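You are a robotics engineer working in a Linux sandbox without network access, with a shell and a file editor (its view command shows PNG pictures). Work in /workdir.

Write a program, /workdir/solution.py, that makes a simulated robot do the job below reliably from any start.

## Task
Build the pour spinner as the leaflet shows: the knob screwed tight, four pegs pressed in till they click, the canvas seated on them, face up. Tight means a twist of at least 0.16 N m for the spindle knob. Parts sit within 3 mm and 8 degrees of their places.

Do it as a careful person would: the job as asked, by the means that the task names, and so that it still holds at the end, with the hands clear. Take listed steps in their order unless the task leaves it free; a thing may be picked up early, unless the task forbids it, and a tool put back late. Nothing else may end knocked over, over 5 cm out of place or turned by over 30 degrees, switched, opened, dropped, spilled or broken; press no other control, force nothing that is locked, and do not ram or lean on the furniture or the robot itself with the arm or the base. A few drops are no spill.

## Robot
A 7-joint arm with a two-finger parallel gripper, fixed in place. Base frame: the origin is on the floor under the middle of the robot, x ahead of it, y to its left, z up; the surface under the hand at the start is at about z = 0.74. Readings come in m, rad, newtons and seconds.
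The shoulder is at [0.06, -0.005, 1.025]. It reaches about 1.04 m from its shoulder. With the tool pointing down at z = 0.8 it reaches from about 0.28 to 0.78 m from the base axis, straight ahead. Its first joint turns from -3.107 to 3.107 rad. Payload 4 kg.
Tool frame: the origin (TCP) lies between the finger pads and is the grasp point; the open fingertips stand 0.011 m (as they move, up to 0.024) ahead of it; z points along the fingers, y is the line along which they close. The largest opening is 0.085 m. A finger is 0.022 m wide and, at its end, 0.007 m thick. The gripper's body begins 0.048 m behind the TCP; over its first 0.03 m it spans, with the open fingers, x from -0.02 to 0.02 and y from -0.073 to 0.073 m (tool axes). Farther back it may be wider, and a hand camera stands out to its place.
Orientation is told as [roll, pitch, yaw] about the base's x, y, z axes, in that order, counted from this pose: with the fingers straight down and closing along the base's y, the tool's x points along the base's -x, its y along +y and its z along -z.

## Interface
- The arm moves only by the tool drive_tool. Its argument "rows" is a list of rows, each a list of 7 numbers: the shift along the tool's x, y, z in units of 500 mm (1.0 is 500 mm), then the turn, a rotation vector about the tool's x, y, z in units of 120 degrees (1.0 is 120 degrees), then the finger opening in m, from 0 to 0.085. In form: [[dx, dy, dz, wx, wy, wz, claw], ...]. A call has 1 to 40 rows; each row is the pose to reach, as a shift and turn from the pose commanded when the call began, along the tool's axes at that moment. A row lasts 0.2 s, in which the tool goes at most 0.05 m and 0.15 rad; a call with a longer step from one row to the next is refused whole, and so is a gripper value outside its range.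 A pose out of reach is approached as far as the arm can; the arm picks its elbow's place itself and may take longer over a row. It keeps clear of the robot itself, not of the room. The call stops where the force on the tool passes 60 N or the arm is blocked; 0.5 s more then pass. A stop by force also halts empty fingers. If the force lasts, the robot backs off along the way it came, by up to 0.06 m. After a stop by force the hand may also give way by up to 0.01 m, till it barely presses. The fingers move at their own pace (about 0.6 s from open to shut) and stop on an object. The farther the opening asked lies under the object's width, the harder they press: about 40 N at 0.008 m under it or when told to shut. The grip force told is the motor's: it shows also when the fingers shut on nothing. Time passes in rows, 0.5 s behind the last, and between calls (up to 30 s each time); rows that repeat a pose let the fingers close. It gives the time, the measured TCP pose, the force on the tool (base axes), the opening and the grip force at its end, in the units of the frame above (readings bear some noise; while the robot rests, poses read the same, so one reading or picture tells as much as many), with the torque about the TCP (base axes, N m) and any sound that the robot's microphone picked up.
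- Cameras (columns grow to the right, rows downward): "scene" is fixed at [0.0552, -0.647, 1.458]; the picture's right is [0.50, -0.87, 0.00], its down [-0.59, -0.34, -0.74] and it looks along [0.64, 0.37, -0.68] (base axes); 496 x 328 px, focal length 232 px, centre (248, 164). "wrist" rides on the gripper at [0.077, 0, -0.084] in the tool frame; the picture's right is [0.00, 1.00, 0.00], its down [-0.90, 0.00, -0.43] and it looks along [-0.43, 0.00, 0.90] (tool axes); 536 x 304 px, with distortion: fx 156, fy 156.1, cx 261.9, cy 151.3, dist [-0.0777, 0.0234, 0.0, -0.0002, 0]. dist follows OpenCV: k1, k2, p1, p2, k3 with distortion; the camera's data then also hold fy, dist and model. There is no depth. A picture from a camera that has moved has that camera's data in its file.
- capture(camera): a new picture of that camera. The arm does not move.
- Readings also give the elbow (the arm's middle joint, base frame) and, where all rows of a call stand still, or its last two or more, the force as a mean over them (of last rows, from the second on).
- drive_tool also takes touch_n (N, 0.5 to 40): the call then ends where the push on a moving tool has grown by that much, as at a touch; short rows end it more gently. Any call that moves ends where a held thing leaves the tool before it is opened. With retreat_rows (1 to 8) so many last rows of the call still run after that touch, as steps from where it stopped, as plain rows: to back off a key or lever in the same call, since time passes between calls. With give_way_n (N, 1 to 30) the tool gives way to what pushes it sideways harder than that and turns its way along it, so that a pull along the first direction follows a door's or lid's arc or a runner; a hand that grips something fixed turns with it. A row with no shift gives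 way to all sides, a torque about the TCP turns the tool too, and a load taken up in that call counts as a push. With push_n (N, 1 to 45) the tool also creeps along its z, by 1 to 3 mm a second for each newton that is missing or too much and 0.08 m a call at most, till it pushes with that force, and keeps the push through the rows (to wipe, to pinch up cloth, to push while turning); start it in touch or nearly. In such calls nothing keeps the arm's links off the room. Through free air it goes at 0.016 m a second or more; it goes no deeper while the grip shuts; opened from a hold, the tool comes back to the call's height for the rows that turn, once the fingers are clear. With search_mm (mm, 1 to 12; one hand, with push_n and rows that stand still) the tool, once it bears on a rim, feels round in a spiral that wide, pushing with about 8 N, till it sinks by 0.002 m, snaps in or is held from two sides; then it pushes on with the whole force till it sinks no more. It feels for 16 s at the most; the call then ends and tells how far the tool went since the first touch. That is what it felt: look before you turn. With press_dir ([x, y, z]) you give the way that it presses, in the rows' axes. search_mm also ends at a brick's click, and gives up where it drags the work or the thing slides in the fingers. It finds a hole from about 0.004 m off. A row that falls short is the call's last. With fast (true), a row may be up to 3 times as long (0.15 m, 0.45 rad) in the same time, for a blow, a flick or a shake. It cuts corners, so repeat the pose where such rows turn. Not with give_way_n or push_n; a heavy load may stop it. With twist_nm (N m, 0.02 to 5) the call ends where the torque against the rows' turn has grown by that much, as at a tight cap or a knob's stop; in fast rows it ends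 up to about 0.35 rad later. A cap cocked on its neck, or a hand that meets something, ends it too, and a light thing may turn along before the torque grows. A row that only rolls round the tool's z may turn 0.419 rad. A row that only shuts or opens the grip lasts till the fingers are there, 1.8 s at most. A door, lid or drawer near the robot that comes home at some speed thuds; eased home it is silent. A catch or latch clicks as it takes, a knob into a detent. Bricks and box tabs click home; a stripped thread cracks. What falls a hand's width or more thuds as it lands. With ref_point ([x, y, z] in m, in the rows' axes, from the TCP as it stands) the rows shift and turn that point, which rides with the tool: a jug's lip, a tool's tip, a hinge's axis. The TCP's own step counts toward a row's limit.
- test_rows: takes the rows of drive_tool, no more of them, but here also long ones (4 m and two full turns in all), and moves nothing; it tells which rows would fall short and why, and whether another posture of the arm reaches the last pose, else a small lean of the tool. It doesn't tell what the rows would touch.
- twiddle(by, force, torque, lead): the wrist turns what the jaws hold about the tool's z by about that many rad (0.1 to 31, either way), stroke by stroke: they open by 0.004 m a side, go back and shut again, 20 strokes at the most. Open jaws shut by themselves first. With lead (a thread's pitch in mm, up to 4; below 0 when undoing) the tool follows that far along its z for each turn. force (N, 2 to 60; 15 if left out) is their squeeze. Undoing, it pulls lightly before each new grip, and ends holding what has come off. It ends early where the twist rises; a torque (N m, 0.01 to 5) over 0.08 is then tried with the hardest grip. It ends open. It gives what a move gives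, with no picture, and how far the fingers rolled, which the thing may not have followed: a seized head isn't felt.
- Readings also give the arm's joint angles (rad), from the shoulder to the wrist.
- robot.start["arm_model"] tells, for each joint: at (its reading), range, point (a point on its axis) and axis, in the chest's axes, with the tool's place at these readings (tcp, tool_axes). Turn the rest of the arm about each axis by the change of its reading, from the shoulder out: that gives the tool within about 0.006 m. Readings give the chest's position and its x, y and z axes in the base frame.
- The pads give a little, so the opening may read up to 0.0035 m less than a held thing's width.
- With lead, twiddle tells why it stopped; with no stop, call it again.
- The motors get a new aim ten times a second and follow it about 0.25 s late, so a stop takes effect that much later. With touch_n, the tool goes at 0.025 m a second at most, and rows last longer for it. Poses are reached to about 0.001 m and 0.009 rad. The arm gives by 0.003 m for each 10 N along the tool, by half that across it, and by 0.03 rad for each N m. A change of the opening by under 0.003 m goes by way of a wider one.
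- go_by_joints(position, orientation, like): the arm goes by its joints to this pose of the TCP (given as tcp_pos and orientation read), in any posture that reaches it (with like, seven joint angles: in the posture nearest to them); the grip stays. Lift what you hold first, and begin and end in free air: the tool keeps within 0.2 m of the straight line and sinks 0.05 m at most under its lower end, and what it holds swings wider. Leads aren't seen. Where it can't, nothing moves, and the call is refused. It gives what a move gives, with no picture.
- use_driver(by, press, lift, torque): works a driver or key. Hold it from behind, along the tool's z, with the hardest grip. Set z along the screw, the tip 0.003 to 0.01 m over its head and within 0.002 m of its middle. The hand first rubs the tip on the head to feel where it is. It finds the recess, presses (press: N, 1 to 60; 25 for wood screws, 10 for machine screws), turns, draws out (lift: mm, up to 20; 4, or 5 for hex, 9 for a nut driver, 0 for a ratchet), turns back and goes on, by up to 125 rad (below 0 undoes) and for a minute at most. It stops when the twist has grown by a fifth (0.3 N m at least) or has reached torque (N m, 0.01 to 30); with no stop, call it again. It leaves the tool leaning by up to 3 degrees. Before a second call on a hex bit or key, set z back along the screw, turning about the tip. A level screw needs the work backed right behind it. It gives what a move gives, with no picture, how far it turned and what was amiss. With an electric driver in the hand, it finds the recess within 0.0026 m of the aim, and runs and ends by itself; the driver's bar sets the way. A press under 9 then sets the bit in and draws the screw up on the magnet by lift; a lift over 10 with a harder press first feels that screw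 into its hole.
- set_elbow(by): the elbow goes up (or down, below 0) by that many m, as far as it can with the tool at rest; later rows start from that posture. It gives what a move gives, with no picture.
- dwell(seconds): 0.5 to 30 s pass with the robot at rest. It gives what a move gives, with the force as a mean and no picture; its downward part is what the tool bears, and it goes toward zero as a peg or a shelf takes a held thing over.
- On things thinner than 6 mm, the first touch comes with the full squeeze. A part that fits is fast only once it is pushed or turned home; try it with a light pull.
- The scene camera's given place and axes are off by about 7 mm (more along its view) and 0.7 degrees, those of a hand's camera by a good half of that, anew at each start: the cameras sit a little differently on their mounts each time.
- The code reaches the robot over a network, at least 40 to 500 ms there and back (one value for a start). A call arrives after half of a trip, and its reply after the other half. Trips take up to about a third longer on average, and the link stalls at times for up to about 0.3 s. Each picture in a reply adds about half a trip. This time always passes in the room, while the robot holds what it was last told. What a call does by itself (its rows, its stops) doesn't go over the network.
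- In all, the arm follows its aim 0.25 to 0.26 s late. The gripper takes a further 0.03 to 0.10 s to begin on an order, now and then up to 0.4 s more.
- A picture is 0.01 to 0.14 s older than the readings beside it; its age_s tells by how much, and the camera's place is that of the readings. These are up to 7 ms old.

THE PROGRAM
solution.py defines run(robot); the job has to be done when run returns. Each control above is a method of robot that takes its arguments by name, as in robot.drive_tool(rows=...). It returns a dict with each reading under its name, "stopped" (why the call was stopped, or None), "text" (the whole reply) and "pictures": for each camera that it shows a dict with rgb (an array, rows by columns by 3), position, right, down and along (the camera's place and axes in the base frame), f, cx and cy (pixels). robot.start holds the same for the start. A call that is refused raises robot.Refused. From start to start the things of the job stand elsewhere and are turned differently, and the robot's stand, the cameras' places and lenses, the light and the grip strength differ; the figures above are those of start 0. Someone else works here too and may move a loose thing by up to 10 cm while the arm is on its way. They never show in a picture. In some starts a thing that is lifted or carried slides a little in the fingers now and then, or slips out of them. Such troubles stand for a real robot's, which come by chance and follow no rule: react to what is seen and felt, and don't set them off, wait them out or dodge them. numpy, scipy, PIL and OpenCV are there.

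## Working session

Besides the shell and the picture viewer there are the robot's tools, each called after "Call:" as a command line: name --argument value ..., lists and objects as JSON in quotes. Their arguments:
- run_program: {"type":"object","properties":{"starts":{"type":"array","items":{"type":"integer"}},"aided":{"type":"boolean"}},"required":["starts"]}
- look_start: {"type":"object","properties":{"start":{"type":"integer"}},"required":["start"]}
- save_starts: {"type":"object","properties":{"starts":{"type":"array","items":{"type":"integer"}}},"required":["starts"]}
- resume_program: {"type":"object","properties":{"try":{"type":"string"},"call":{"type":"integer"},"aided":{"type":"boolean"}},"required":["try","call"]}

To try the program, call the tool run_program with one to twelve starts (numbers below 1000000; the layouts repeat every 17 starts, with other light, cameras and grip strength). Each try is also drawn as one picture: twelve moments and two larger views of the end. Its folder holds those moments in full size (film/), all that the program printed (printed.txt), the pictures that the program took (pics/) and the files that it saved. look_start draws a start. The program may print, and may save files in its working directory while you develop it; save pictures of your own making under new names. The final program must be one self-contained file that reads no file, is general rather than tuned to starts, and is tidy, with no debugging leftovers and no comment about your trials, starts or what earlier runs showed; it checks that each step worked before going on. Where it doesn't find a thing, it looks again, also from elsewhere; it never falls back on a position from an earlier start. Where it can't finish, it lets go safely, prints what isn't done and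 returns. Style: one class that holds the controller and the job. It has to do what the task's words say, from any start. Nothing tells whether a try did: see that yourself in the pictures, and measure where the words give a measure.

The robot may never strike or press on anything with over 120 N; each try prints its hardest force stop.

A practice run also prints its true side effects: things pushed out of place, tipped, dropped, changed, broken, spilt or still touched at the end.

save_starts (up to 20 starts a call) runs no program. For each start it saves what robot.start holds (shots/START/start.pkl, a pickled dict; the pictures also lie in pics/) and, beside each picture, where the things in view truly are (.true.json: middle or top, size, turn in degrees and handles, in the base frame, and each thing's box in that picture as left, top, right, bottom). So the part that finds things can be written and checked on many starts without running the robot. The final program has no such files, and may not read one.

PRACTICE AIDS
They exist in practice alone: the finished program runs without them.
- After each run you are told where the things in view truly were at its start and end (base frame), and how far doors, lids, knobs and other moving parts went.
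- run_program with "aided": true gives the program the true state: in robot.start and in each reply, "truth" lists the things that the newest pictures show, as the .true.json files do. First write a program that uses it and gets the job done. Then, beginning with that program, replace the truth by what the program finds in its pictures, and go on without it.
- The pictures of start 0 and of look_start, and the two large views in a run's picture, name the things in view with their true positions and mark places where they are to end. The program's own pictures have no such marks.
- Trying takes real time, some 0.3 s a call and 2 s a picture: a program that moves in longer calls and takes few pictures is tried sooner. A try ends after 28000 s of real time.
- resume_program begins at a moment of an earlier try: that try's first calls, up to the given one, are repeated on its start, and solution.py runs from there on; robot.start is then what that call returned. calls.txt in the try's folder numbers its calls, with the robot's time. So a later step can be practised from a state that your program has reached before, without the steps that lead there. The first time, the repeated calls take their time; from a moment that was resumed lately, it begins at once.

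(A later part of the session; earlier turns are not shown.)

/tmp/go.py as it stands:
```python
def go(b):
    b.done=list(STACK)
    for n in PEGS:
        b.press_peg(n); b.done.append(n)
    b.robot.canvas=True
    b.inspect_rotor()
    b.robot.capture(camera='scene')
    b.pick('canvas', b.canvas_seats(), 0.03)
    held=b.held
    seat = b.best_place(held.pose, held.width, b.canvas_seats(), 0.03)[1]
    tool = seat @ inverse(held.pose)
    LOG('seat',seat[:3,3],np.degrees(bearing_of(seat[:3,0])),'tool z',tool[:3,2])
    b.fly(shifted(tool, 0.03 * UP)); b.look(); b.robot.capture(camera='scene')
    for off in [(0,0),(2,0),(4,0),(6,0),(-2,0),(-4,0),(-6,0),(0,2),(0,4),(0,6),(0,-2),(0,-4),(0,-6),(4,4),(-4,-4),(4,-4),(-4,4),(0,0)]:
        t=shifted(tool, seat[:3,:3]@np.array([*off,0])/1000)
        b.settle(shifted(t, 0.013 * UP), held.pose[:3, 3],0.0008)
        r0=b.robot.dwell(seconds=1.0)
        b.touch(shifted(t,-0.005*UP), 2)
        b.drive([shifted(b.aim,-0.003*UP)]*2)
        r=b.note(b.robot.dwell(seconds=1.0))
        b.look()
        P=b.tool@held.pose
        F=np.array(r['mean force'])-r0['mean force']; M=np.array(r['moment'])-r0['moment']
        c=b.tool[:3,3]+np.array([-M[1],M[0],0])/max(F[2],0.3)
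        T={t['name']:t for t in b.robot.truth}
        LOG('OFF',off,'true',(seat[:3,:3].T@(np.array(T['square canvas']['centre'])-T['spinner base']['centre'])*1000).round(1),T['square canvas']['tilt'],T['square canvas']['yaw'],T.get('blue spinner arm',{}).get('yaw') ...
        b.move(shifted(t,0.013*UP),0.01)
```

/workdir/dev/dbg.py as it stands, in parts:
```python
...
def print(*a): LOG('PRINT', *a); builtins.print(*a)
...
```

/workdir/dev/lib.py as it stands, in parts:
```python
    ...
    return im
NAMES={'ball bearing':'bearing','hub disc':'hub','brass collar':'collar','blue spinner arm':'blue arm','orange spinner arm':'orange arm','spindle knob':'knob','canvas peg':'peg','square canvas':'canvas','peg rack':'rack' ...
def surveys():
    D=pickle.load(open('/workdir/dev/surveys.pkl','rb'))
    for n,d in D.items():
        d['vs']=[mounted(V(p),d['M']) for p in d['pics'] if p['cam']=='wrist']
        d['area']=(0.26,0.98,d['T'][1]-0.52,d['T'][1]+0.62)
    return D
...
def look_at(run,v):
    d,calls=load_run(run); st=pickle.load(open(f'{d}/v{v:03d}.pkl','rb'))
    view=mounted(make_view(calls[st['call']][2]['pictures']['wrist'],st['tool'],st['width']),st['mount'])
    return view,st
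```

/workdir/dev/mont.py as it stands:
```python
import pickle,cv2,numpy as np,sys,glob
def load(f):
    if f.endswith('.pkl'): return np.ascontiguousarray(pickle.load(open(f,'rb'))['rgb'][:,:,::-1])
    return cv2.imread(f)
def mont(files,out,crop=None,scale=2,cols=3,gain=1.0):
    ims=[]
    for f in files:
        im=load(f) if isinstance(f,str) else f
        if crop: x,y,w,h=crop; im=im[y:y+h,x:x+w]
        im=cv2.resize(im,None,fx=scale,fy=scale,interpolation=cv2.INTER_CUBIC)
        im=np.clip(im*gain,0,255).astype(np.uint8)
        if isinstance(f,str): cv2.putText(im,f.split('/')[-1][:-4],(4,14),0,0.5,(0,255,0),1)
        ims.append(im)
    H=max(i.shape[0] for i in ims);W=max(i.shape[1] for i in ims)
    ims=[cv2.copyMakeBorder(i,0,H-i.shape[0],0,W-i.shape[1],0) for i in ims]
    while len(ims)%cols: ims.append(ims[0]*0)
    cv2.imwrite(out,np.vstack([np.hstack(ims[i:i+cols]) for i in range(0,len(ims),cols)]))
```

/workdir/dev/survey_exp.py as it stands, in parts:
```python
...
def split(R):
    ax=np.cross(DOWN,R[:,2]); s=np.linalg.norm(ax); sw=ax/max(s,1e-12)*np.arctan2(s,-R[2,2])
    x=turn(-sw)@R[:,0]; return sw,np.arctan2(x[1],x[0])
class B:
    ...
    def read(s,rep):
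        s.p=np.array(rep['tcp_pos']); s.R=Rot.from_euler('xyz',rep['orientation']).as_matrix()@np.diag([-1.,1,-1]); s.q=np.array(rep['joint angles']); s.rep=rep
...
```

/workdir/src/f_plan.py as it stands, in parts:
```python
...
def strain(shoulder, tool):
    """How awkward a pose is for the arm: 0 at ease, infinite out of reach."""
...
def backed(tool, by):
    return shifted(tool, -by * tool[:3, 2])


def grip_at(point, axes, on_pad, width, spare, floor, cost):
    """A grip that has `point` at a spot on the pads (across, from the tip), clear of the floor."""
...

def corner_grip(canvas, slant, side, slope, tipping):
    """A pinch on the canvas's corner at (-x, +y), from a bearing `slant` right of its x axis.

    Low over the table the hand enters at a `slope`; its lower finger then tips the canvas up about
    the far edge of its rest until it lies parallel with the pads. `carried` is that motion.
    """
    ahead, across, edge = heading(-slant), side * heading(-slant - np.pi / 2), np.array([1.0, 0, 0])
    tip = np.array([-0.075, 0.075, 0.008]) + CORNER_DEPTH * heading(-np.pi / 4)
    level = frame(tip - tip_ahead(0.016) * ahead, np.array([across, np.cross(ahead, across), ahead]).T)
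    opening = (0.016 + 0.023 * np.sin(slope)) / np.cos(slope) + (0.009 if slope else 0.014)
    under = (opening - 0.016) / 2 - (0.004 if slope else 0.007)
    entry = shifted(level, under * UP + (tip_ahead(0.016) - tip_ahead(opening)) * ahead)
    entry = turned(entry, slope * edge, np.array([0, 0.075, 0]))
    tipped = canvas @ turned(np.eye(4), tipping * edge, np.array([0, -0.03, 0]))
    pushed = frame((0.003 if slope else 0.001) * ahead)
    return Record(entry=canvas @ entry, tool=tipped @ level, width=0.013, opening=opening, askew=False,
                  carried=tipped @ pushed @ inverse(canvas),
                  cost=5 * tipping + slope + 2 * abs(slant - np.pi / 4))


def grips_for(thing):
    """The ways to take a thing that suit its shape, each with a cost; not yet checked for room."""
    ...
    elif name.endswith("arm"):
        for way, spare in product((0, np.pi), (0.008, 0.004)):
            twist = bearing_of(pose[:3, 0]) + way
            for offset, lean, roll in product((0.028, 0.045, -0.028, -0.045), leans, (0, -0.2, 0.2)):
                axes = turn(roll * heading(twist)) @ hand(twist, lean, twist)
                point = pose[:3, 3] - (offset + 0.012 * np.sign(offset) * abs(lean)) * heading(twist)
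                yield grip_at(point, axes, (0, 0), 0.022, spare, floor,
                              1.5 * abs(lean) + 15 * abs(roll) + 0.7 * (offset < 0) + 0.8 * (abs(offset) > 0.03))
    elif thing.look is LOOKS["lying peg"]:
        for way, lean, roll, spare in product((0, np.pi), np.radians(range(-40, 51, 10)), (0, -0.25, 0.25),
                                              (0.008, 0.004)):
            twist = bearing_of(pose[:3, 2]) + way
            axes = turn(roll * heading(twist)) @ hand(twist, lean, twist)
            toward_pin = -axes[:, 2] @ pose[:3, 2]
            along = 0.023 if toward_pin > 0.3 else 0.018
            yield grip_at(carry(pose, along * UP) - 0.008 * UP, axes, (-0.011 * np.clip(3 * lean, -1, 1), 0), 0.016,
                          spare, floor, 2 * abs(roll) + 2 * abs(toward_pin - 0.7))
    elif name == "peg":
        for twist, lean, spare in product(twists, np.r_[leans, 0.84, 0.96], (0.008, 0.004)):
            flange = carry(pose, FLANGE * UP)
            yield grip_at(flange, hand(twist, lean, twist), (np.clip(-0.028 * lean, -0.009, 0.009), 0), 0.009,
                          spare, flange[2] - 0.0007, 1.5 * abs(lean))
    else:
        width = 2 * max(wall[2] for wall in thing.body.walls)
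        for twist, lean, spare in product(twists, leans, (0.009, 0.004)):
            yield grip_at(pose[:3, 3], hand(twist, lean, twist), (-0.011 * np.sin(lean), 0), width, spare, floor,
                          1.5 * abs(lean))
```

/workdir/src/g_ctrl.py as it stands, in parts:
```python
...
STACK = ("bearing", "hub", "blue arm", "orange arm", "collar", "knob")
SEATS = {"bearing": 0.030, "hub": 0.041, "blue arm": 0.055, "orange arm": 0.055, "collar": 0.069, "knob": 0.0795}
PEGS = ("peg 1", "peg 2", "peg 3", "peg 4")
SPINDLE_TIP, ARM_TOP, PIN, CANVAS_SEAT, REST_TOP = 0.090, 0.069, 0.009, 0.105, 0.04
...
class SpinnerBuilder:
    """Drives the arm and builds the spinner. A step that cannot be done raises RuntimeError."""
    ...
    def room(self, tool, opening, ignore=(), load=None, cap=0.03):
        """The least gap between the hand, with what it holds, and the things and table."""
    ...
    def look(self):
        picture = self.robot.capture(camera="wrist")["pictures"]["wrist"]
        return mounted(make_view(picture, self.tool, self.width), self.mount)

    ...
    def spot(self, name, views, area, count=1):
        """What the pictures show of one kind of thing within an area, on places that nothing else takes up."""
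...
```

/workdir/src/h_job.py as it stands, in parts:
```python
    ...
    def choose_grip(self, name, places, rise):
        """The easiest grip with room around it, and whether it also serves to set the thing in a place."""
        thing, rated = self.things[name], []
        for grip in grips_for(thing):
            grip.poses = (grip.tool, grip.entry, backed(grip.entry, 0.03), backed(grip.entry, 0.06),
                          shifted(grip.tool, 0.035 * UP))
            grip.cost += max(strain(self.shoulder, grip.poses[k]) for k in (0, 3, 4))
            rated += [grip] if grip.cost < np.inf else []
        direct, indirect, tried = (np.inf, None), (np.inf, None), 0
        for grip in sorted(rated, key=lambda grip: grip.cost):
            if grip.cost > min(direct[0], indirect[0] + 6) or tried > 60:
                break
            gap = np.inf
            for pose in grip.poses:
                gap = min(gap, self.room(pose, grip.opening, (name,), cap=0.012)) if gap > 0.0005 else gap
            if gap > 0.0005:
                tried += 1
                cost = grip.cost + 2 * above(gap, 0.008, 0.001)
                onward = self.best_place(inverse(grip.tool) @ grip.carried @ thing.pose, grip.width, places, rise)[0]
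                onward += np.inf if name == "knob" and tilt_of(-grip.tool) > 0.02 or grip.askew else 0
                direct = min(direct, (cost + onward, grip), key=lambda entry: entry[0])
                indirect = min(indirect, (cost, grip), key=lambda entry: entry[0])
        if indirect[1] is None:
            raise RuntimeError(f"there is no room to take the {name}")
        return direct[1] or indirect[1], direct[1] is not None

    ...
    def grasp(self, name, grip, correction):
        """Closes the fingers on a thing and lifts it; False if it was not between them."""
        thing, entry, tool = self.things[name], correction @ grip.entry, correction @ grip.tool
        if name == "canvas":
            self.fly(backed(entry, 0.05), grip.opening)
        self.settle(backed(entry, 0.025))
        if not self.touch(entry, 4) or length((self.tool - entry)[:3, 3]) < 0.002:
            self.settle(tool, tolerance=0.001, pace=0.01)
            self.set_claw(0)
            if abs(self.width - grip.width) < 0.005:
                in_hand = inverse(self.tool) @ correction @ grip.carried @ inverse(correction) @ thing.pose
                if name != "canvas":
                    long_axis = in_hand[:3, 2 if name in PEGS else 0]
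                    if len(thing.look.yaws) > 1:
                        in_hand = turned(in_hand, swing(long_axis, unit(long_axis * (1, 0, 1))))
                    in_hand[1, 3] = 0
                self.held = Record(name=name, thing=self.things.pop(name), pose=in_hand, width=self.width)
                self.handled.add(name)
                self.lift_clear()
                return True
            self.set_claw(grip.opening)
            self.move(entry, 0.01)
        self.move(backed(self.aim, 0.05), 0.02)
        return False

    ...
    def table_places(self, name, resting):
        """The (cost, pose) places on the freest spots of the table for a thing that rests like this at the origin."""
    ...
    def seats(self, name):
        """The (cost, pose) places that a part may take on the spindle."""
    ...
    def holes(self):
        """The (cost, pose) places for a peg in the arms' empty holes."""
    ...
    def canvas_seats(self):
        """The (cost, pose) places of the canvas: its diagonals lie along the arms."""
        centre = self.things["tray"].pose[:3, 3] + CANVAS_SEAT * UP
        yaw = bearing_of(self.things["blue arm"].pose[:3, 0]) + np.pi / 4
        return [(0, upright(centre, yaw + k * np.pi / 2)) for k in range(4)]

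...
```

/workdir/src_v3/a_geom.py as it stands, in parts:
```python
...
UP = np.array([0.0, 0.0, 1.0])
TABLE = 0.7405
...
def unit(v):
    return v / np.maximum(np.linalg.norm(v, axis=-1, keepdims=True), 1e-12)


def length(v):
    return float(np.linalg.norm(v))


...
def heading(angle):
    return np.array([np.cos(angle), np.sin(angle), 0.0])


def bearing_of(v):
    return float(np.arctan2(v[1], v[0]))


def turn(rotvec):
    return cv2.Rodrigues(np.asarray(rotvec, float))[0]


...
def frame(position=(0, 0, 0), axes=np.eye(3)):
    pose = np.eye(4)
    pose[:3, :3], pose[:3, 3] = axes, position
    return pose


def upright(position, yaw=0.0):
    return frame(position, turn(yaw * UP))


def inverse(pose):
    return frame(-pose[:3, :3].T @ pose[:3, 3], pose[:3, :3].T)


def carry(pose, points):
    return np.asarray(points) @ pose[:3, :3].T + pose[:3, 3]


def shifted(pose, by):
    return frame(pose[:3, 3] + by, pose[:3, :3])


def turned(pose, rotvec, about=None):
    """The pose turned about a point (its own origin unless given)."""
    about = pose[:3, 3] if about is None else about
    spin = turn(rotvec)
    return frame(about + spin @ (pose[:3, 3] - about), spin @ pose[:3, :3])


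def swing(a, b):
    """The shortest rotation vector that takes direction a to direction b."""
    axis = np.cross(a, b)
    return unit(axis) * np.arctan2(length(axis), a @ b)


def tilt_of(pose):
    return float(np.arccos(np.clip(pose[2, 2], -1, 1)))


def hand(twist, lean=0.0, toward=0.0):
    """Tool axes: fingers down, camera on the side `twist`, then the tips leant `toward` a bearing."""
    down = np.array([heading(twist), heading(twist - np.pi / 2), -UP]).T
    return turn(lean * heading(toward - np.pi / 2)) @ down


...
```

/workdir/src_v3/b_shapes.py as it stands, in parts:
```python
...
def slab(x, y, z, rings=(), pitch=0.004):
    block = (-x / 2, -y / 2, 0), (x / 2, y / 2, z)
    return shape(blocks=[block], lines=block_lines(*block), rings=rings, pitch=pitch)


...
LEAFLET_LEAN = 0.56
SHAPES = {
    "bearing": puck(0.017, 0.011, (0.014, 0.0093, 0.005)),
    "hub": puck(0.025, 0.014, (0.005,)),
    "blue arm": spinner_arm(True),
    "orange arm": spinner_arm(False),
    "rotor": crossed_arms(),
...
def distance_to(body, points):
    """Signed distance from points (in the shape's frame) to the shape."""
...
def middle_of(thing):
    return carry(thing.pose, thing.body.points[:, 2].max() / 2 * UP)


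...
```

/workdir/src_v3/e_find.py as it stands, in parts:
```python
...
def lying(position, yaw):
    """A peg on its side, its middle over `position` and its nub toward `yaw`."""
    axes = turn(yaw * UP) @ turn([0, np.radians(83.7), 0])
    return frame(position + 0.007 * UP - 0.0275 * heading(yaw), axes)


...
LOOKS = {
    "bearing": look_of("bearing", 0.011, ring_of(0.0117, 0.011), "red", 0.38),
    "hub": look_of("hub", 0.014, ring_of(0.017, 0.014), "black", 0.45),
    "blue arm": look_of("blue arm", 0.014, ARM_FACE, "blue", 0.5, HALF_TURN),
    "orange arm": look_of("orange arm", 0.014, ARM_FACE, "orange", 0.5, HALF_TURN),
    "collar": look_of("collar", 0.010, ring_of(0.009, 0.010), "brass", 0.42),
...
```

View /workdir/v/a.png

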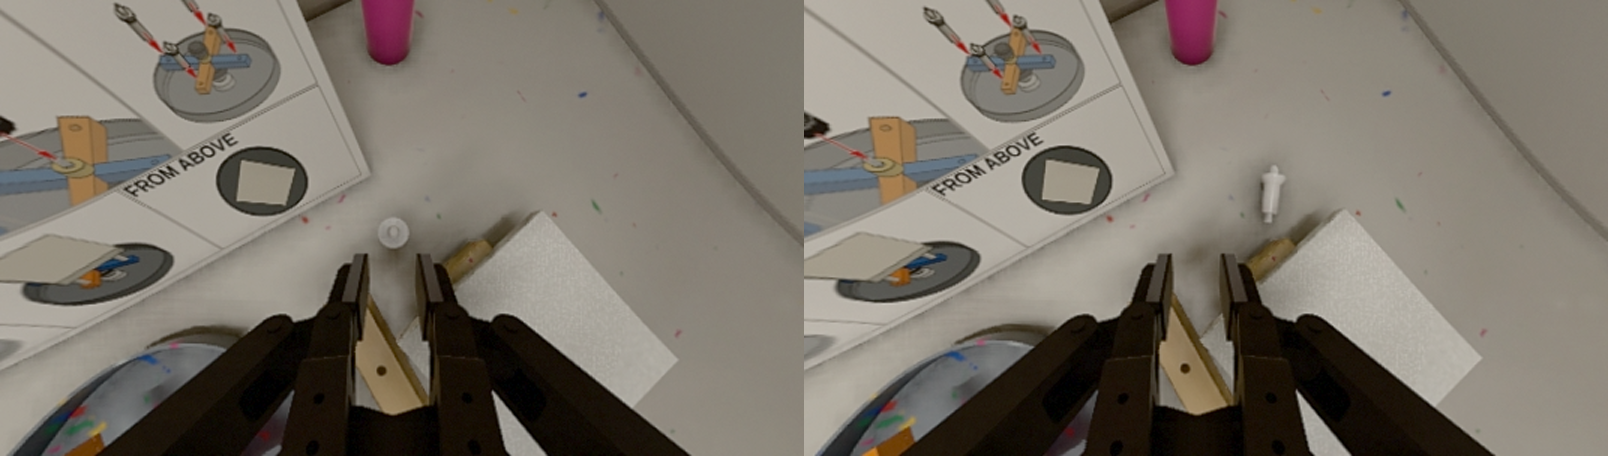

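```bash
cd /workdir; cat >> dev/lib.py <<'E'
def builder(st):
    b=SpinnerBuilder.__new__(SpinnerBuilder); b.shoulder=np.array([0.06,-0.005,1.025]); b.things={}; b.clouds={}; b.done=list(st.get('done',[])); b.held=None; b.handled=set(); b.last_seen={}
    b.grey=st.get('grey'); b.mount=st.get('mount')
    for k,p in st['things'].items():
        kind=k.split()[0] if k.startswith(('peg','bottle')) else k
        t=Record(body=slab(0.33,0.44,0.15) if k=='leaflet' else SHAPES[kind],pose=p,floor=TABLE+0.04*(k=='canvas'))
        if kind in LOOKS: t.look=LOOKS['lying peg' if kind=='peg' and tilt_of(p)>1 else kind]
        b.things[k]=t
    return b
E
cat > /tmp/t.py <<'E'
exec(open('/workdir/dev/lib.py').read())
view,st=look_at('025_',8); b=builder(st)
t=b.spot('peg 4',[view],(0.53,0.93,-0.73,-0.33))[0]; b.things['peg 4']=t
print(t.pose)
for g in grips_for(t):
    poses=(g.tool,g.entry,backed(g.entry,0.03),backed(g.entry,0.06),shifted(g.tool,0.035*UP))
    s=max(strain(b.shoulder,poses[k]) for k in (0,3,4))
    if s<np.inf:
        print(round(np.degrees(tilt_of(-g.tool))),g.tool[2,:2].round(2),g.opening,round(s,2),{n:round(1000*min(b.room(p,g.opening,[k for k in b.things if k!=n]) for p in poses),1) for n in ('canvas','rest','leaflet','rack')})
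E
python /tmp/t.py
```

```text
[[ 0.0871  0.6082  0.789   0.7047]
 [-0.0667  0.7938 -0.6045 -0.5933]
 [-0.994   0.      0.1097  0.7475]
 [ 0.      0.      0.      1.    ]]
40 [ 0.64 -0.  ] 0.032 0.02 {'canvas': np.float64(-7.7), 'rest': np.float64(0.7), 'leaflet': np.float64(19.3), 'rack': np.float64(19.3)}
40 [ 0.64 -0.  ] 0.024 0.02 {'canvas': np.float64(-7.7), 'rest': np.float64(-3.3), 'leaflet': np.float64(19.3), 'rack': np.float64(19.3)}
42 [0.62 0.25] 0.032 0.01 {'canvas': np.float64(-5.3), 'rest': np.float64(0.3), 'leaflet': np.float64(16.2), 'rack': np.float64(16.2)}
42 [0.62 0.25] 0.024 0.01 {'canvas': np.float64(-5.1), 'rest': np.float64(0.9), 'leaflet': np.float64(16.5), 'rack': np.float64(16.5)}
42 [ 0.62 -0.25] 0.032 0.03 {'canvas': np.float64(-7.9), 'rest': np.float64(5.7), 'leaflet': np.float64(16.2), 'rack': np.float64(16.2)}
42 [ 0.62 -0.25] 0.024 0.03 {'canvas': np.float64(-7.7), 'rest': np.float64(1.9), 'leaflet': np.float64(16.5), 'rack': np.float64(16.5)}
50 [ 0.77 -0.  ] 0.032 0.85 {'canvas': np.float64(-7.9), 'rest': np.float64(-3.2), 'leaflet': np.float64(16.9), 'rack': np.float64(16.9)}
50 [ 0.77 -0.  ] 0.024 0.85 {'canvas': np.float64(-7.7), 'rest': np.float64(-7.2), 'leaflet': np.float64(16.9), 'rack': np.float64(16.9)}
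51 [0.74 0.25] 0.032 0.74 {'canvas': np.float64(-7.8), 'rest': np.float64(-4.3), 'leaflet': np.float64(14.0), 'rack': np.float64(14.0)}
51 [0.74 0.25] 0.024 0.74 {'canvas': np.float64(-7.8), 'rest': np.float64(-5.6), 'leaflet': np.float64(14.2), 'rack': np.float64(14.2)}
51 [ 0.74 -0.25] 0.032 0.19 {'canvas': np.float64(-7.8), 'rest': np.float64(-3.5), 'leaflet': np.float64(14.0), 'rack': np.float64(14.0)}
51 [ 0.74 -0.25] 0.024 0.19 {'canvas': np.float64(-7.8), 'rest': np.float64(-3.9), 'leaflet': np.float64(14.2), 'rack': np.float64(14.2)}
42 [-0.62  0.25] 0.032 1.07 {'canvas': np.float64(-7.9), 'rest': np.float64(-5.7), 'leaflet': np.float64(16.2), 'rack': np.float64(16.2)}
42 [-0.62  0.25] 0.024 1.07 {'canvas': np.float64(-7.7), 'rest': np.float64(-5.7), 'leaflet': np.float64(16.5), 'rack': np.float64(16.5)}
```

```bash
cd /workdir; ls shots dev; python - <<'E'
import json,glob,pickle
print(glob.glob('shots/0/**',recursive=True))
d=json.load(open(glob.glob('shots/3/**/*scene*.true.json',recursive=True)[0]))
for t in d['things']: print({k:v for k,v in t.items() if k!='box'})
E
```

```text
dev:
L
ba.py
base.py
cam.py
dbg.py
lib.py
mk
mont.py
prep.py
res
survey_exp.py
surveys.pkl
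t1.py
t_find.py
t_obs.py
t_prof.py
t_tray.py
vis0.py

shots:
0
1
10
11
12
13
14
15
16
2
3
4
5
6
7
8
9
['shots/0/', 'shots/0/start.pkl', 'shots/0/pics', 'shots/0/pics/000_wrist.true.json', 'shots/0/pics/000_scene.png', 'shots/0/pics/000_wrist.json', 'shots/0/pics/000_scene.json', 'shots/0/pics/000_scene.true.json', 'shots/0/pics/000_wrist.png']
{'name': 'ball bearing', 'centre': [0.738, 0.09, 0.745], 'size': [0.035, 0.033, 0.011], 'yaw': -31.0, 'tilt': 0, 'foot_top_z': [0.74, 0.751]}
{'name': 'hub disc', 'centre': [0.659, 0.054, 0.747], 'size': [0.052, 0.049, 0.014], 'yaw': -111.0, 'tilt': 0, 'foot_top_z': [0.74, 0.754]}
{'name': 'brass collar', 'centre': [0.497, -0.188, 0.745], 'size': [0.026, 0.025, 0.01], 'yaw': 148.0, 'tilt': 0, 'foot_top_z': [0.74, 0.75]}
{'name': 'blue spinner arm', 'centre': [0.511, -0.061, 0.747], 'size': [0.176, 0.022, 0.014], 'yaw': -47.0, 'tilt': 0, 'foot_top_z': [0.74, 0.754]}
{'name': 'orange spinner arm', 'centre': [0.68, -0.151, 0.747], 'size': [0.176, 0.022, 0.014], 'yaw': -150.0, 'tilt': 0, 'foot_top_z': [0.74, 0.754]}
{'name': 'square canvas', 'centre': [0.694, -0.736, 0.788], 'size': [0.15, 0.15, 0.016], 'yaw': -88.0, 'tilt': 0, 'foot_top_z': [0.78, 0.796]}
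{'name': 'canvas peg', 'centre': [0.443, -0.493, 0.767], 'size': [0.024, 0.024, 0.055], 'yaw': -70.0, 'tilt': 0, 'foot_top_z': [0.74, 0.795]}
{'name': 'canvas peg', 'centre': [0.433, -0.444, 0.767], 'size': [0.024, 0.024, 0.055], 'yaw': 71.0, 'tilt': 0, 'foot_top_z': [0.74, 0.795]}
{'name': 'canvas peg', 'centre': [0.42, -0.569, 0.767], 'size': [0.024, 0.024, 0.055], 'yaw': 69.0, 'tilt': 0, 'foot_top_z': [0.74, 0.795]}
{'name': 'canvas peg', 'centre': [0.721, -0.62, 0.767], 'size': [0.024, 0.024, 0.055], 'yaw': 159.0, 'tilt': 0, 'foot_top_z': [0.74, 0.795]}
{'name': 'spindle knob', 'centre': [0.662, -0.054, 0.749], 'size': [0.034, 0.032, 0.018], 'yaw': -112.0, 'tilt': 0, 'foot_top_z': [0.74, 0.757]}
{'name': 'spinner base', 'centre': [0.621, -0.37, 0.785], 'size': [0.26, 0.26, 0.09], 'yaw': -90.0, 'tilt': 0, 'foot_top_z': [0.74, 0.83]}
{'name': 'peg rack', 'centre': [0.606, -0.56, 0.748], 'size': [0.044, 0.2, 0.016], 'yaw': -90.0, 'tilt': 0, 'foot_top_z': [0.74, 0.756]}
```

```bash
cd /workdir; cat > dev/layouts.py <<'E'
# offline layouts from the saved truth
def layouts():
    D=pickle.load(open('/workdir/dev/surveys.pkl','rb')); out={}
    for n,d in D.items():
        L={}
        for pic in d['pics']:
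            for t in pic.get('truth') or []:
                if not any(t['name']==u['name'] and length(np.array(t['centre'])-u['centre'])<0.015 for u in L.values()): L[len(L)]=t
        things={}; k=0; bo=0
        for t in L.values():
            c=np.array(t['centre']); yaw=np.radians(t['yaw']); kind=NAMES.get(t['name'])
            if kind=='peg':
                k+=1
                things[f'peg {k}']=lying(np.array([*c[:2],TABLE]),yaw) if t['tilt']>45 else upright([*c[:2],c[2]-0.0265])
            elif kind in('rack','rest'): things[kind]=upright([*c[:2],TABLE],yaw+np.pi/2)
            elif kind: things[kind]=upright([*c[:2],TABLE+0.04*(kind=='canvas')],yaw)
            elif 'bottle' in t['name']: bo+=1; things[f'bottle {bo}']=upright([*c[:2],TABLE])
            elif 'leaflet' in t['name']:
                things['leaflet']=upright([c[0]-0.083,c[1],TABLE+0.004],yaw+np.pi/2)@frame((0,0,0),turn([0,LEAFLET_LEAN-np.pi/2,0]))@frame((0.1565,0,-0.147))
        out[n%17]=things
    return dict(sorted(out.items()))
E
cat > /tmp/t.py <<'E'
exec(open('/workdir/dev/lib.py').read()); exec(open('/workdir/dev/layouts.py').read())
Ls=layouts(); pickle.dump(Ls,open('dev/layouts.pkl','wb'))
ims=[]
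for n,T in Ls.items():
    b=builder(dict(things=T)); im=np.full((420,330,3),255,np.uint8)
    px=lambda p:(np.c_[(1.05-p[:,0]),(p[:,1]-T['tray'][1,3]+0.65)][:,::-1]*[-320,400]+[420,0]).round().astype(int)
    im=np.full((330,430,3),255,np.uint8)
    for k,t in b.things.items():
        for q in px(carry(t.pose,t.body.points)): cv2.circle(im,tuple(q.tolist()),0,(255,0,0) if 'peg' in k else (0,0,255) if k in STACK else (0,0,0),-1)
    cv2.putText(im,f'{n} {len(T)} y{T["tray"][1,3]:.2f}',(4,320),0,0.6,(0,128,0),1); ims.append(im)
mont(ims,'v/a.png',scale=1,cols=5)
print(look_at('025_',8)[1]['things']['leaflet'],Ls[9]['leaflet'])
E
python /tmp/t.py
```

```text
[[ 0.5311  0.0198 -0.8471  1.005 ]
 [-0.0105  0.9998  0.0168 -0.334 ]
 [ 0.8473  0.      0.5312  0.799 ]
 [ 0.      0.      0.      1.    ]] [[ 0.5311  0.0175 -0.8471  1.0166]
 [-0.0093  0.9998  0.0148 -0.3356]
 [ 0.8473  0.      0.5312  0.799 ]
 [ 0.      0.      0.      1.    ]]
```

View /workdir/v/a.png

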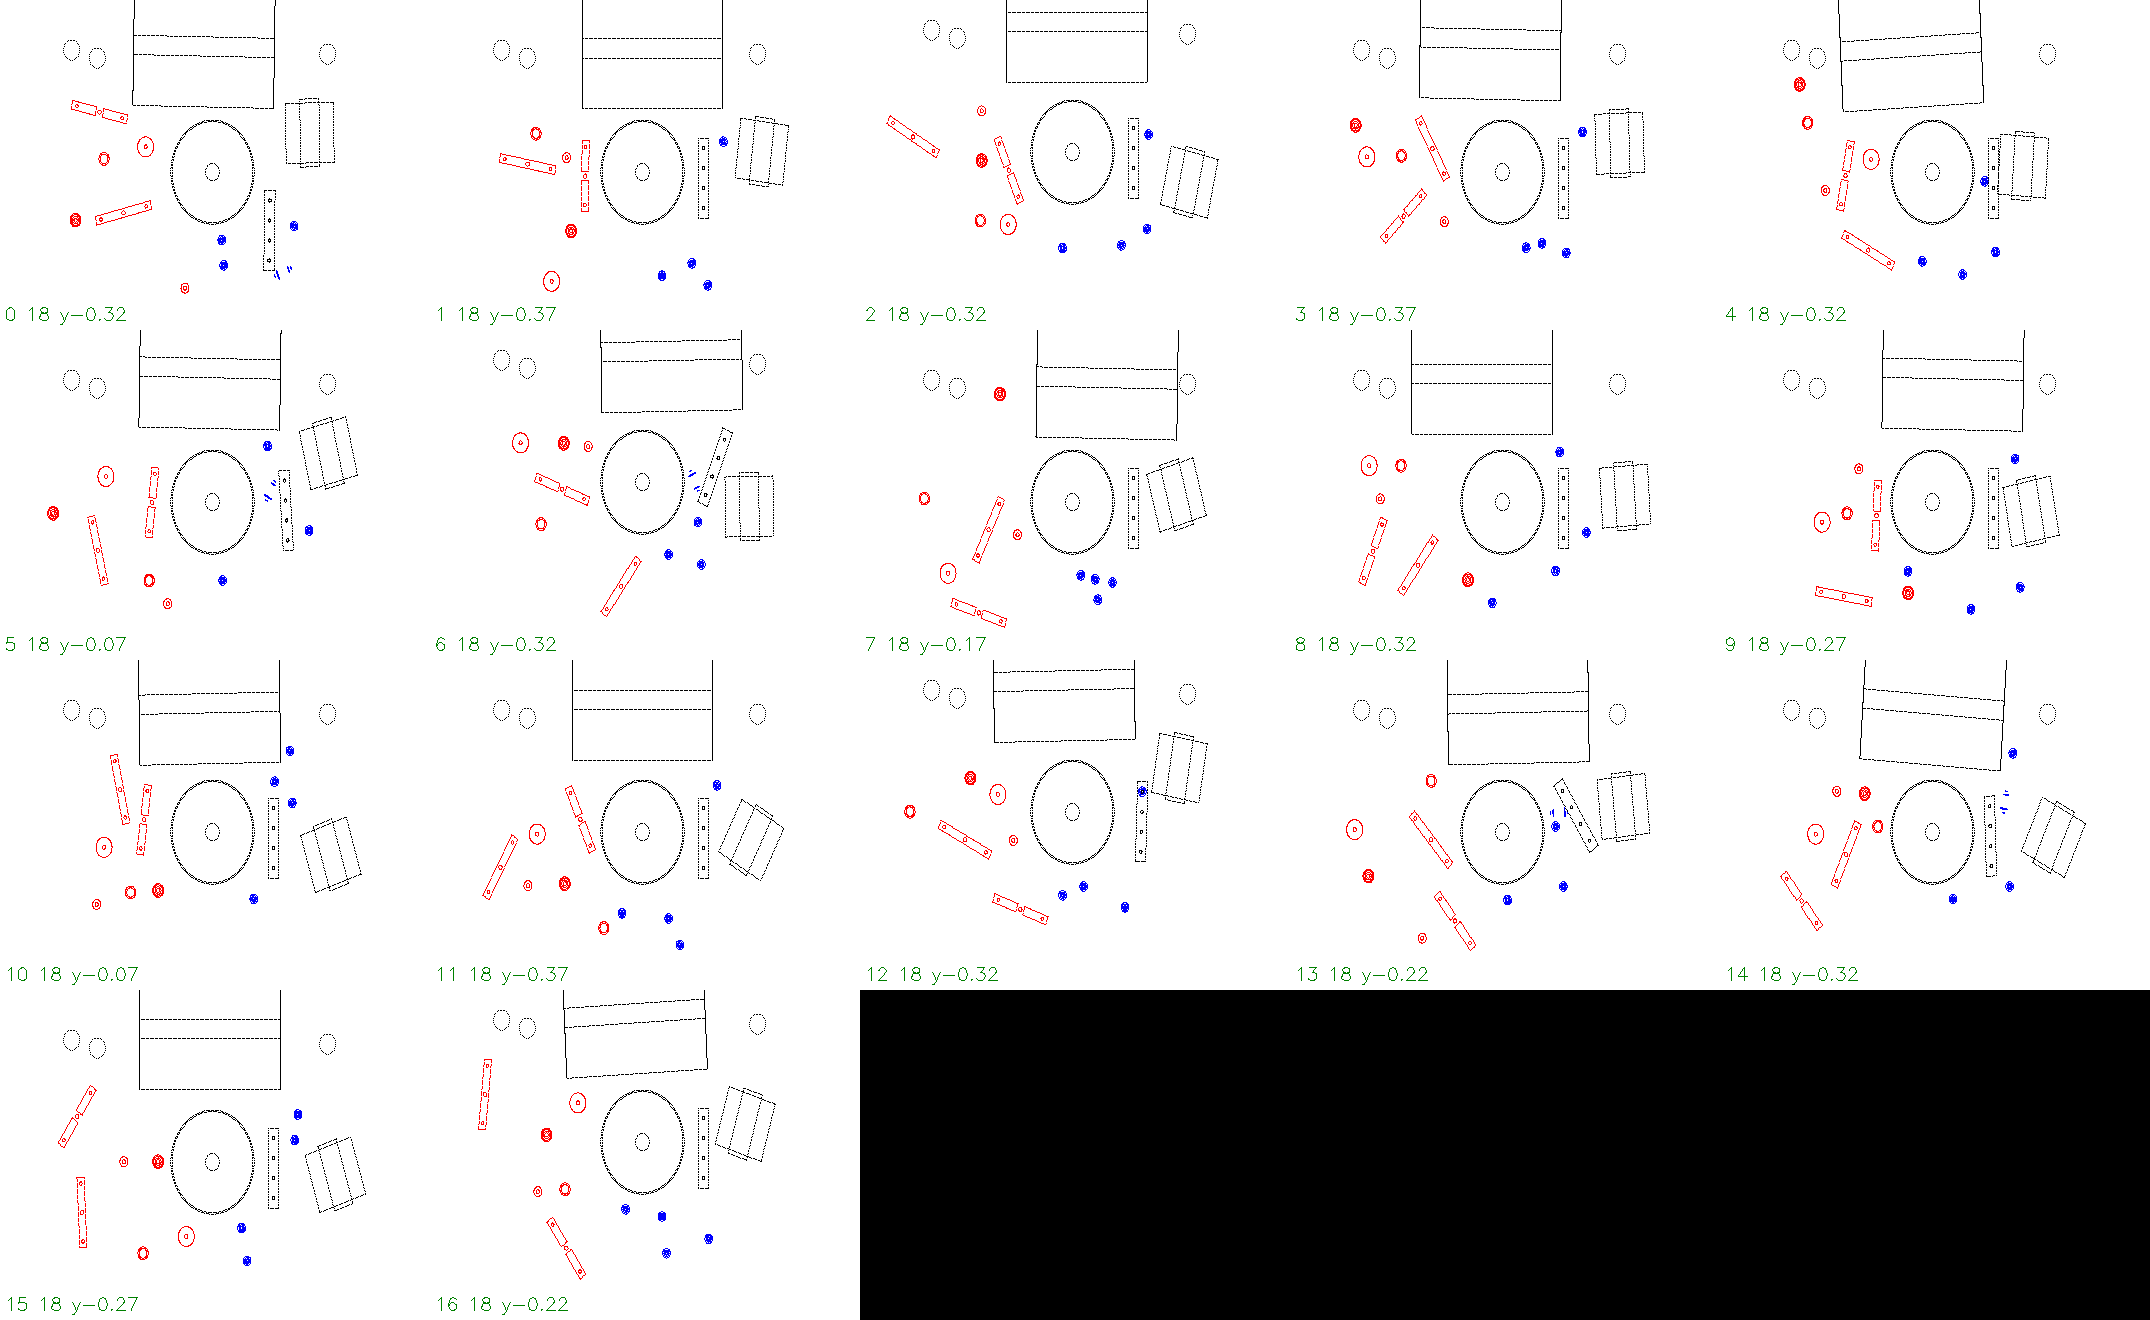

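```bash
cd /workdir; sed -i 's/c\[0\]-0.083/c[0]-0.094/' dev/layouts.py; cat > dev/mc.py <<'E'
exec(open('/workdir/dev/lib.py').read()); exec(open('/workdir/dev/layouts.py').read())
Ls=layouts(); mode=sys.argv[1]; rng=np.random.default_rng(int(sys.argv[2]) if len(sys.argv)>2 else 0)
def stage(T,name):
    T=dict(T); b=builder(dict(things=T)); tray=T['tray'][:3,3]
    order=list(STACK)+sorted(PEGS,key=lambda p:(p==name and mode!='nom',tilt_of(T[p])))+['canvas']
    for n in order[:order.index(name)]:
        if n in STACK: b.things[n].pose=upright(tray+SEATS[n]*UP,np.pi/2*(n=='blue arm'))
        else: b.things[n].pose=b.holes()[0][1]
        b.done.append(n)
    return b
def plan(b,name):
    t=b.things[name]
    if t.look is LOOKS['lying peg']: places,rise=b.table_places(name,np.eye(4)),0.024
    elif name in STACK: places,rise=b.seats(name),SPINDLE_TIP-SEATS[name]+0.015
    elif name in PEGS: places,rise=b.holes(),0.024
    else: places,rise=b.canvas_seats(),0.03
    try:
        g,d=b.choose_grip(name,places,rise); return 'direct' if d else 'indirect',g
    except RuntimeError: return 'NONE',None
import collections
stats=collections.Counter(); bad=[]
for n,T in Ls.items():
    names={'nom':list(STACK)+list(PEGS)+['canvas'],'peg':list(PEGS)*3,'stack':list(STACK)*2,'canvas':['canvas']*4}[mode]
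    for name in names:
        b=stage(T,name); t=b.things[name]
        if mode!='nom':
            for _ in range(200):
                d=rng.uniform(0.04,0.1)*heading(rng.uniform(0,7))
                P=lying(np.array([*middle_of(t)[:2],TABLE])+d,rng.uniform(0,7)) if name in PEGS else shifted(t.pose,d)
                if name=='canvas': P=shifted(t.pose,0.4*d); break
                pts=carry(P,t.body.points)
                if min(distance_to(o.body,carry(inverse(o.pose),pts)).min() for k,o in b.things.items() if k!=name)>0.002 and length((P-T['tray'])[:2,3])>0.13: break
            t.pose=P
            if name in PEGS: t.look=LOOKS['lying peg']
        t0=time.time(); r,g=plan(b,name); dt=time.time()-t0
        stats[r]+=1
        if r=='NONE' or mode=='nom' and (r!='direct' or tilt_of(t.pose)>1 or g.opening-g.width<0.01 or dt>4) or dt>12:
            print(n,name,r,t.pose[:3,3].round(3),'R',round(length((middle_of(t)-b.shoulder)[:2]),2),g and f'lean {np.degrees(tilt_of(-g.tool)):.0f} open {g.opening:.3f} cost {g.cost:.2f}',f'{dt:.1f}s',flush=True)
        if r=='NONE': bad.append((name,dict(things={k:o.pose for k,o in b.things.items()},done=b.done)))
print(mode,stats); pickle.dump(bad,open(f'/tmp/bad_{mode}.pkl','wb'))
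E
export OMP_NUM_THREADS=1 OPENBLAS_NUM_THREADS=1; (python dev/mc.py nom; python dev/mc.py stack) > /tmp/o1 2>&1 & python dev/mc.py peg > /tmp/o2 2>&1; wait; cat /tmp/o1 /tmp/o2
```

```text
Still running in the background as job /tmp/bash_jobs.1000/17cfcb8b5128 (pid 5523).
```

```bash
cat /tmp/o1 /tmp/o2
```

```text
0 peg 2 direct [ 0.381 -0.566  0.748] R 0.62 lean 40 open 0.032 cost 0.18 0.6s
1 peg 4 direct [ 0.362 -0.431  0.74 ] R 0.52 lean 16 open 0.025 cost 0.42 4.3s
2 peg 3 direct [ 0.431 -0.289  0.74 ] R 0.47 lean 8 open 0.025 cost 0.21 4.3s
5 peg 1 direct [ 0.673 -0.264  0.748] R 0.64 lean 30 open 0.024 cost 2.08 4.0s
6 peg 4 indirect [ 0.649 -0.494  0.748] R 0.78 lean 42 open 0.032 cost 3.09 3.1s
13 peg 3 indirect [ 0.668 -0.37   0.748] R 0.72 lean 17 open 0.032 cost 1.37 8.1s
14 peg 2 direct [ 0.723 -0.552  0.748] R 0.84 lean 40 open 0.024 cost 0.63 4.2s
nom Counter({'direct': 185, 'indirect': 2})
7 bearing NONE [ 0.866 -0.032  0.74 ] R 0.81 None 1.3s
stack Counter({'direct': 199, 'indirect': 4, 'NONE': 1})
0 peg 3 direct [ 0.359 -0.313  0.748] R 0.4 lean 20 open 0.032 cost 1.30 15.4s
1 peg 2 NONE [ 0.656 -0.673  0.748] R 0.91 None 0.3s
1 peg 2 NONE [ 0.618 -0.641  0.748] R 0.87 None 0.4s
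2 peg 1 NONE [ 0.731 -0.587  0.748] R 0.9 None 0.2s
2 peg 1 NONE [ 0.703 -0.586  0.748] R 0.86 None 0.2s
3 peg 1 NONE [ 0.484 -0.436  0.748] R 0.63 None 0.6s
3 peg 4 NONE [ 0.799 -0.645  0.748] R 0.99 None 0.3s
3 peg 4 NONE [ 0.756 -0.594  0.748] R 0.92 None 0.2s
5 peg 3 NONE [ 0.744 -0.324  0.748] R 0.78 None 0.5s
6 peg 4 NONE [ 0.695 -0.459  0.748] R 0.8 None 0.5s
7 peg 4 direct [ 0.372 -0.355  0.748] R 0.44 lean 20 open 0.032 cost 1.42 14.1s
7 peg 2 direct [ 0.379 -0.228  0.748] R 0.37 lean 10 open 0.032 cost 1.59 12.5s
8 peg 3 NONE [ 0.726 -0.527  0.748] R 0.84 None 0.3s
8 peg 3 NONE [ 0.804 -0.565  0.748] R 0.92 None 0.3s
8 peg 3 NONE [ 0.731 -0.533  0.748] R 0.84 None 0.2s
9 peg 4 NONE [ 0.798 -0.569  0.748] R 0.91 None 0.1s
9 peg 2 direct [ 0.431 -0.293  0.748] R 0.44 lean 20 open 0.032 cost 1.39 12.8s
9 peg 4 NONE [ 0.77  -0.56   0.748] R 0.9 None 0.3s
10 peg 2 NONE [ 0.887 -0.352  0.748] R 0.88 None 0.2s
10 peg 2 NONE [ 0.822 -0.361  0.748] R 0.85 None 0.3s
10 peg 2 NONE [ 0.848 -0.368  0.748] R 0.86 None 0.2s
10 peg 4 indirect [ 0.428 -0.202  0.748] R 0.39 lean 0 open 0.032 cost 1.18 14.6s
11 peg 4 NONE [ 0.778 -0.522  0.748] R 0.9 None 0.3s
11 peg 4 NONE [ 0.786 -0.682  0.748] R 0.98 None 0.2s
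12 peg 4 NONE [ 0.797 -0.607  0.748] R 0.92 None 0.4s
13 peg 3 NONE [ 0.618 -0.359  0.748] R 0.64 None 0.4s
13 peg 4 NONE [ 0.495 -0.299  0.748] R 0.5 None 0.4s
13 peg 4 direct [ 0.435 -0.235  0.748] R 0.41 lean 10 open 0.032 cost 2.20 12.2s
14 peg 2 NONE [ 0.75  -0.547  0.748] R 0.89 None 0.2s
14 peg 4 NONE [ 0.823 -0.613  0.748] R 1.0 None 0.3s
14 peg 2 NONE [ 0.772 -0.618  0.748] R 0.93 None 0.3s
15 peg 4 NONE [ 0.768 -0.536  0.748] R 0.88 None 0.5s
15 peg 2 NONE [ 0.823 -0.55   0.748] R 0.92 None 0.3s
15 peg 4 NONE [ 0.736 -0.575  0.748] R 0.87 None 0.3s
peg Counter({'direct': 147, 'indirect': 29, 'NONE': 28})
```

```bash
cd /workdir; python - <<'E'
p='/workdir/src/f_plan.py'; s=open(p).read()
old=s[s.index('    elif thing.look is LOOKS["lying peg"]:'):s.index('    elif name == "peg":')]
s=s.replace(old,'''    elif thing.look is LOOKS["lying peg"]:
        for way, lean, roll, skew, spare in product(np.arange(4), np.radians(range(-40, 61, 10)), (0, -0.25, 0.25),
                                                    (0, -0.22, 0.22, -0.45, 0.45), (0.008, 0.004)):
            twist, end_to_end = bearing_of(pose[:3, 2]) + way * np.pi / 2 + skew, way % 2
            if (end_to_end and (roll or abs(skew) > 0.3)) or (skew and spare < 0.008):
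                continue
            axes = turn(roll * heading(twist)) @ hand(twist, lean, twist)
            toward_pin = -axes[:, 2] @ pose[:3, 2]
            along, width = (0.0275, 0.055) if end_to_end else (0.023 if toward_pin > 0.3 else 0.018, 0.016)
            grip = grip_at(carry(pose, along * UP) - 0.008 * UP, axes, (-0.011 * np.clip(3 * lean, -1, 1), 0), width,
                           spare + 0.012 * abs(skew) * (1 - end_to_end), floor,
                           2 * abs(roll) + 2 * abs(toward_pin - 0.7) + 6 * abs(skew) + end_to_end)
            grip.askew |= bool(skew or end_to_end)
            yield grip
''')
open(p,'w').write(s)
p='/workdir/src/h_job.py'; s=open(p).read()
s=s.replace('''                if name != "canvas":
                    long_axis = in_hand[:3, 2 if name in PEGS else 0]
                    if len(thing.look.yaws) > 1:
                        in_hand = turned(in_hand, swing(long_axis, unit(long_axis * (1, 0, 1))))
                    in_hand[1, 3] = 0
''','''                in_hand = in_hand if name == "canvas" else squared(thing, in_hand)
''')
open(p,'w').write(s)
p='/workdir/src/f_plan.py'; s=open(p).read()
s=s.replace('''def corner_grip(''','''def squared(thing, in_hand):
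    """A thing's pose in the hand once the closing pads have lined it up and centred it."""
    middle = thing.body.points[:, 2].max() / 2 * UP
    long_axis = in_hand[:3, 2 if thing.look.name == "peg" else 0]
    if len(thing.look.yaws) > 1 and abs(long_axis[1]) < 0.7:
        in_hand = turned(in_hand, swing(long_axis, unit(long_axis * (1, 0, 1))), carry(in_hand, middle))
    return shifted(in_hand, (0, -carry(in_hand, middle)[1], 0))


def corner_grip(''')
open(p,'w').write(s)
E
cat > /tmp/t.py <<'E'
sys_argv=None
exec(open('/workdir/dev/lib.py').read())
bad=pickle.load(open('/tmp/bad_peg.pkl','rb')); ims=[]
view,st=look_at('025_',8); b=builder(st); st['things']['peg 4']=b.spot('peg 4',[view],(0.53,0.93,-0.73,-0.33))[0].pose; bad.append(('peg 4',st))
for name,st in bad:
    b=builder(st); t0=time.time()
    try: g,d=b.choose_grip(name,b.table_places(name,np.eye(4))[:3],0.024); print('ok',d,round(np.degrees(tilt_of(-g.tool))),g.width,round(g.cost,2),round(time.time()-t0,1))
    except RuntimeError:
        print('NONE',round(time.time()-t0,1)); c=middle_of(b.things[name]); im=np.full((300,300,3),255,np.uint8)
        px=lambda p:(150-(p-c)[:,1::-1]*1000).round().astype(int)
        for k,t in b.things.items():
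            for q in px(carry(t.pose,np.r_[t.body.points,np.outer(np.arange(55)*.001,UP)] if 'peg' in k else t.body.points)): cv2.circle(im,tuple(q.tolist()),1,(255,0,0) if 'peg' in k else (0,0,0),-1)
        cv2.putText(im,f'R {length((c-b.shoulder)[:2]):.2f}',(4,290),0,0.6,(0,128,0),1); cv2.rectangle(im,(0,0),(299,299),(0,0,255)); ims.append(im)
mont(ims,'v/a.png',scale=1,cols=5)
E
python /tmp/t.py
```

```text
NONE 1.1
NONE 2.0
ok False 40 0.055 2.73 1.9
NONE 1.3
ok False 10 0.055 2.38 4.4
NONE 1.2
ok False 51 0.016 6.47 1.3
ok False 61 0.016 4.01 2.7
ok False 20 0.055 4.28 2.1
ok False 30 0.055 2.21 1.6
ok False 60 0.055 2.59 1.1
ok False 30 0.055 2.24 1.4
ok False 51 0.016 2.72 1.7
ok False 40 0.055 2.71 1.3
NONE 1.4
ok False 40 0.055 2.31 2.7
ok False 60 0.055 2.3 2.7
ok False 60 0.055 2.54 1.7
NONE 1.2
NONE 1.4
ok False 61 0.016 1.69 2.8
ok False 0 0.055 2.55 3.9
ok False 50 0.055 2.42 2.0
NONE 1.2
ok False 50 0.055 2.95 1.4
ok False 40 0.055 2.33 1.7
ok False 51 0.016 3.44 1.4
ok False 40 0.055 2.29 2.1
NONE 1.5
```

View /workdir/v/a.png

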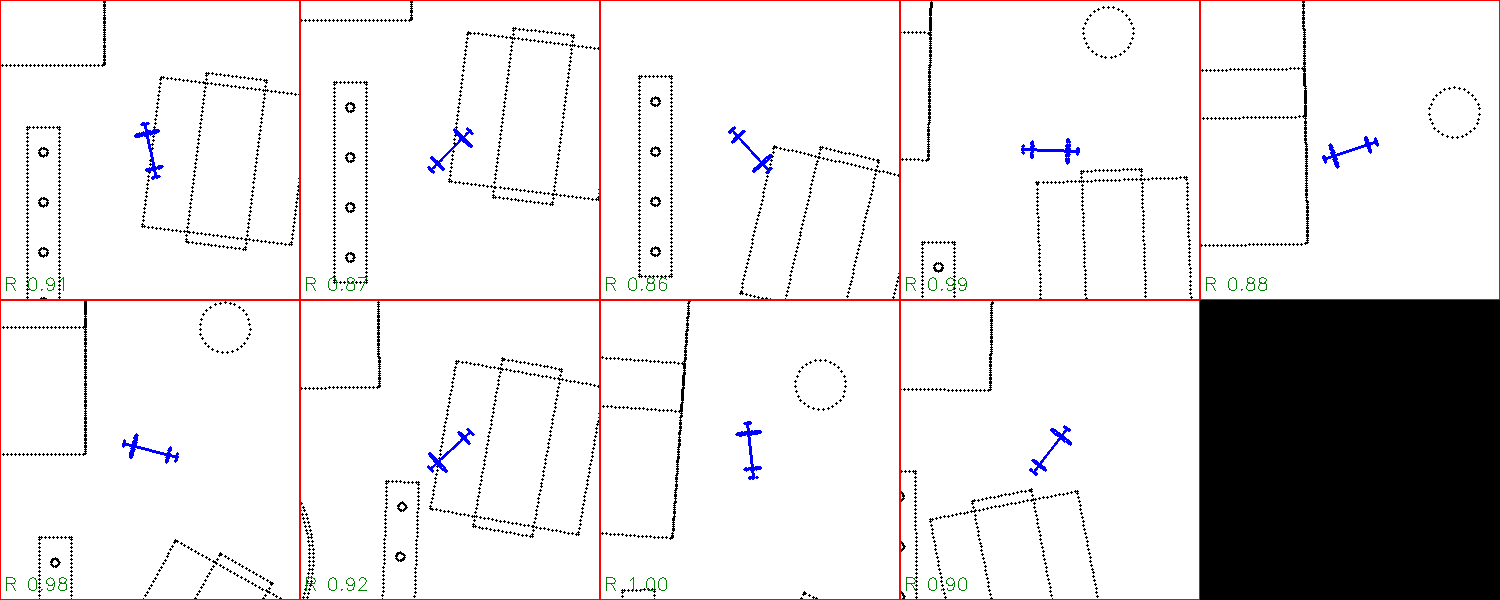

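```bash
cd /workdir; sed -i "s/    for n in PEGS:/    for n in PEGS[::-1]:/" /tmp/go.py; dev/res 017_start128 29 /tmp/go.py
```

```text
1654 solution.py
call 145
```

Call:
resume_program --try "017_start128" --call 145 --aided true

```text
start 128: the program ran to its end; ended at 807 s after 226 calls; force stops 0; side effects: spin canvas is still touched; picture: runs/026_start128/film.png
truly, at the start (base frame, m): ball bearing middle [0.394, -0.194, 0.745], turned -40.0 degrees; hub disc middle [0.571, 0.075, 0.747], turned -136.0 degrees; blue spinner arm middle [0.587, -0.095, 0.747], turned -3.0 degrees; orange spinner arm middle [0.385, 0.007, 0.747], turned 81.0 degrees; square canvas middle [0.598, -0.578, 0.788], turned -79.0 degrees; canvas peg middle [0.408, -0.544, 0.767], turned -18.0 degrees; canvas peg middle [0.448, -0.193, 0.767], turned 86.0 degrees; canvas peg middle [0.353, -0.39, 0.767], turned 64.0 degrees; canvas peg middle [0.729, -0.528, 0.767], turned -147.0 degrees; spindle knob middle [0.593, -0.003, 0.749], turned 165.0 degrees
truly, at the end (base frame, m): ball bearing middle [0.621, -0.271, 0.775], turned -37.0 degrees; hub disc middle [0.621, -0.271, 0.788], turned -178.0 degrees; brass collar middle [0.621, -0.271, 0.814], turned 55.0 degrees; blue spinner arm middle [0.621, -0.271, 0.802], turned -87.0 degrees; orange spinner arm middle [0.621, -0.271, 0.802], turned 3.0 degrees; square canvas middle [0.62, -0.27, 0.868], turned -133.0 degrees; canvas peg middle [0.616, -0.2, 0.828], turned 27.0 degrees; canvas peg middle [0.625, -0.342, 0.828], turned 88.0 degrees; canvas peg middle [0.55, -0.274, 0.828], turned 86.0 degrees; canvas peg middle [0.692, -0.267, 0.828], turned -122.0 degrees; spindle knob middle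 [0.621, -0.27, 0.828], turned 140.0 degrees; spinner base middle [0.621, -0.27, 0.785], turned -90.0 degrees; pour spinner leaflet middle [0.892, -0.332, 0.873], turned -91.0 degrees; peg rack middle [0.606, -0.46, 0.748], turned -90.0 degrees; blue squeeze bottle middle [0.906, 0.09, 0.819], turned -90.0 degrees; canvas rest middle [0.598, -0.578, 0.76], turned -79.0 degrees
```

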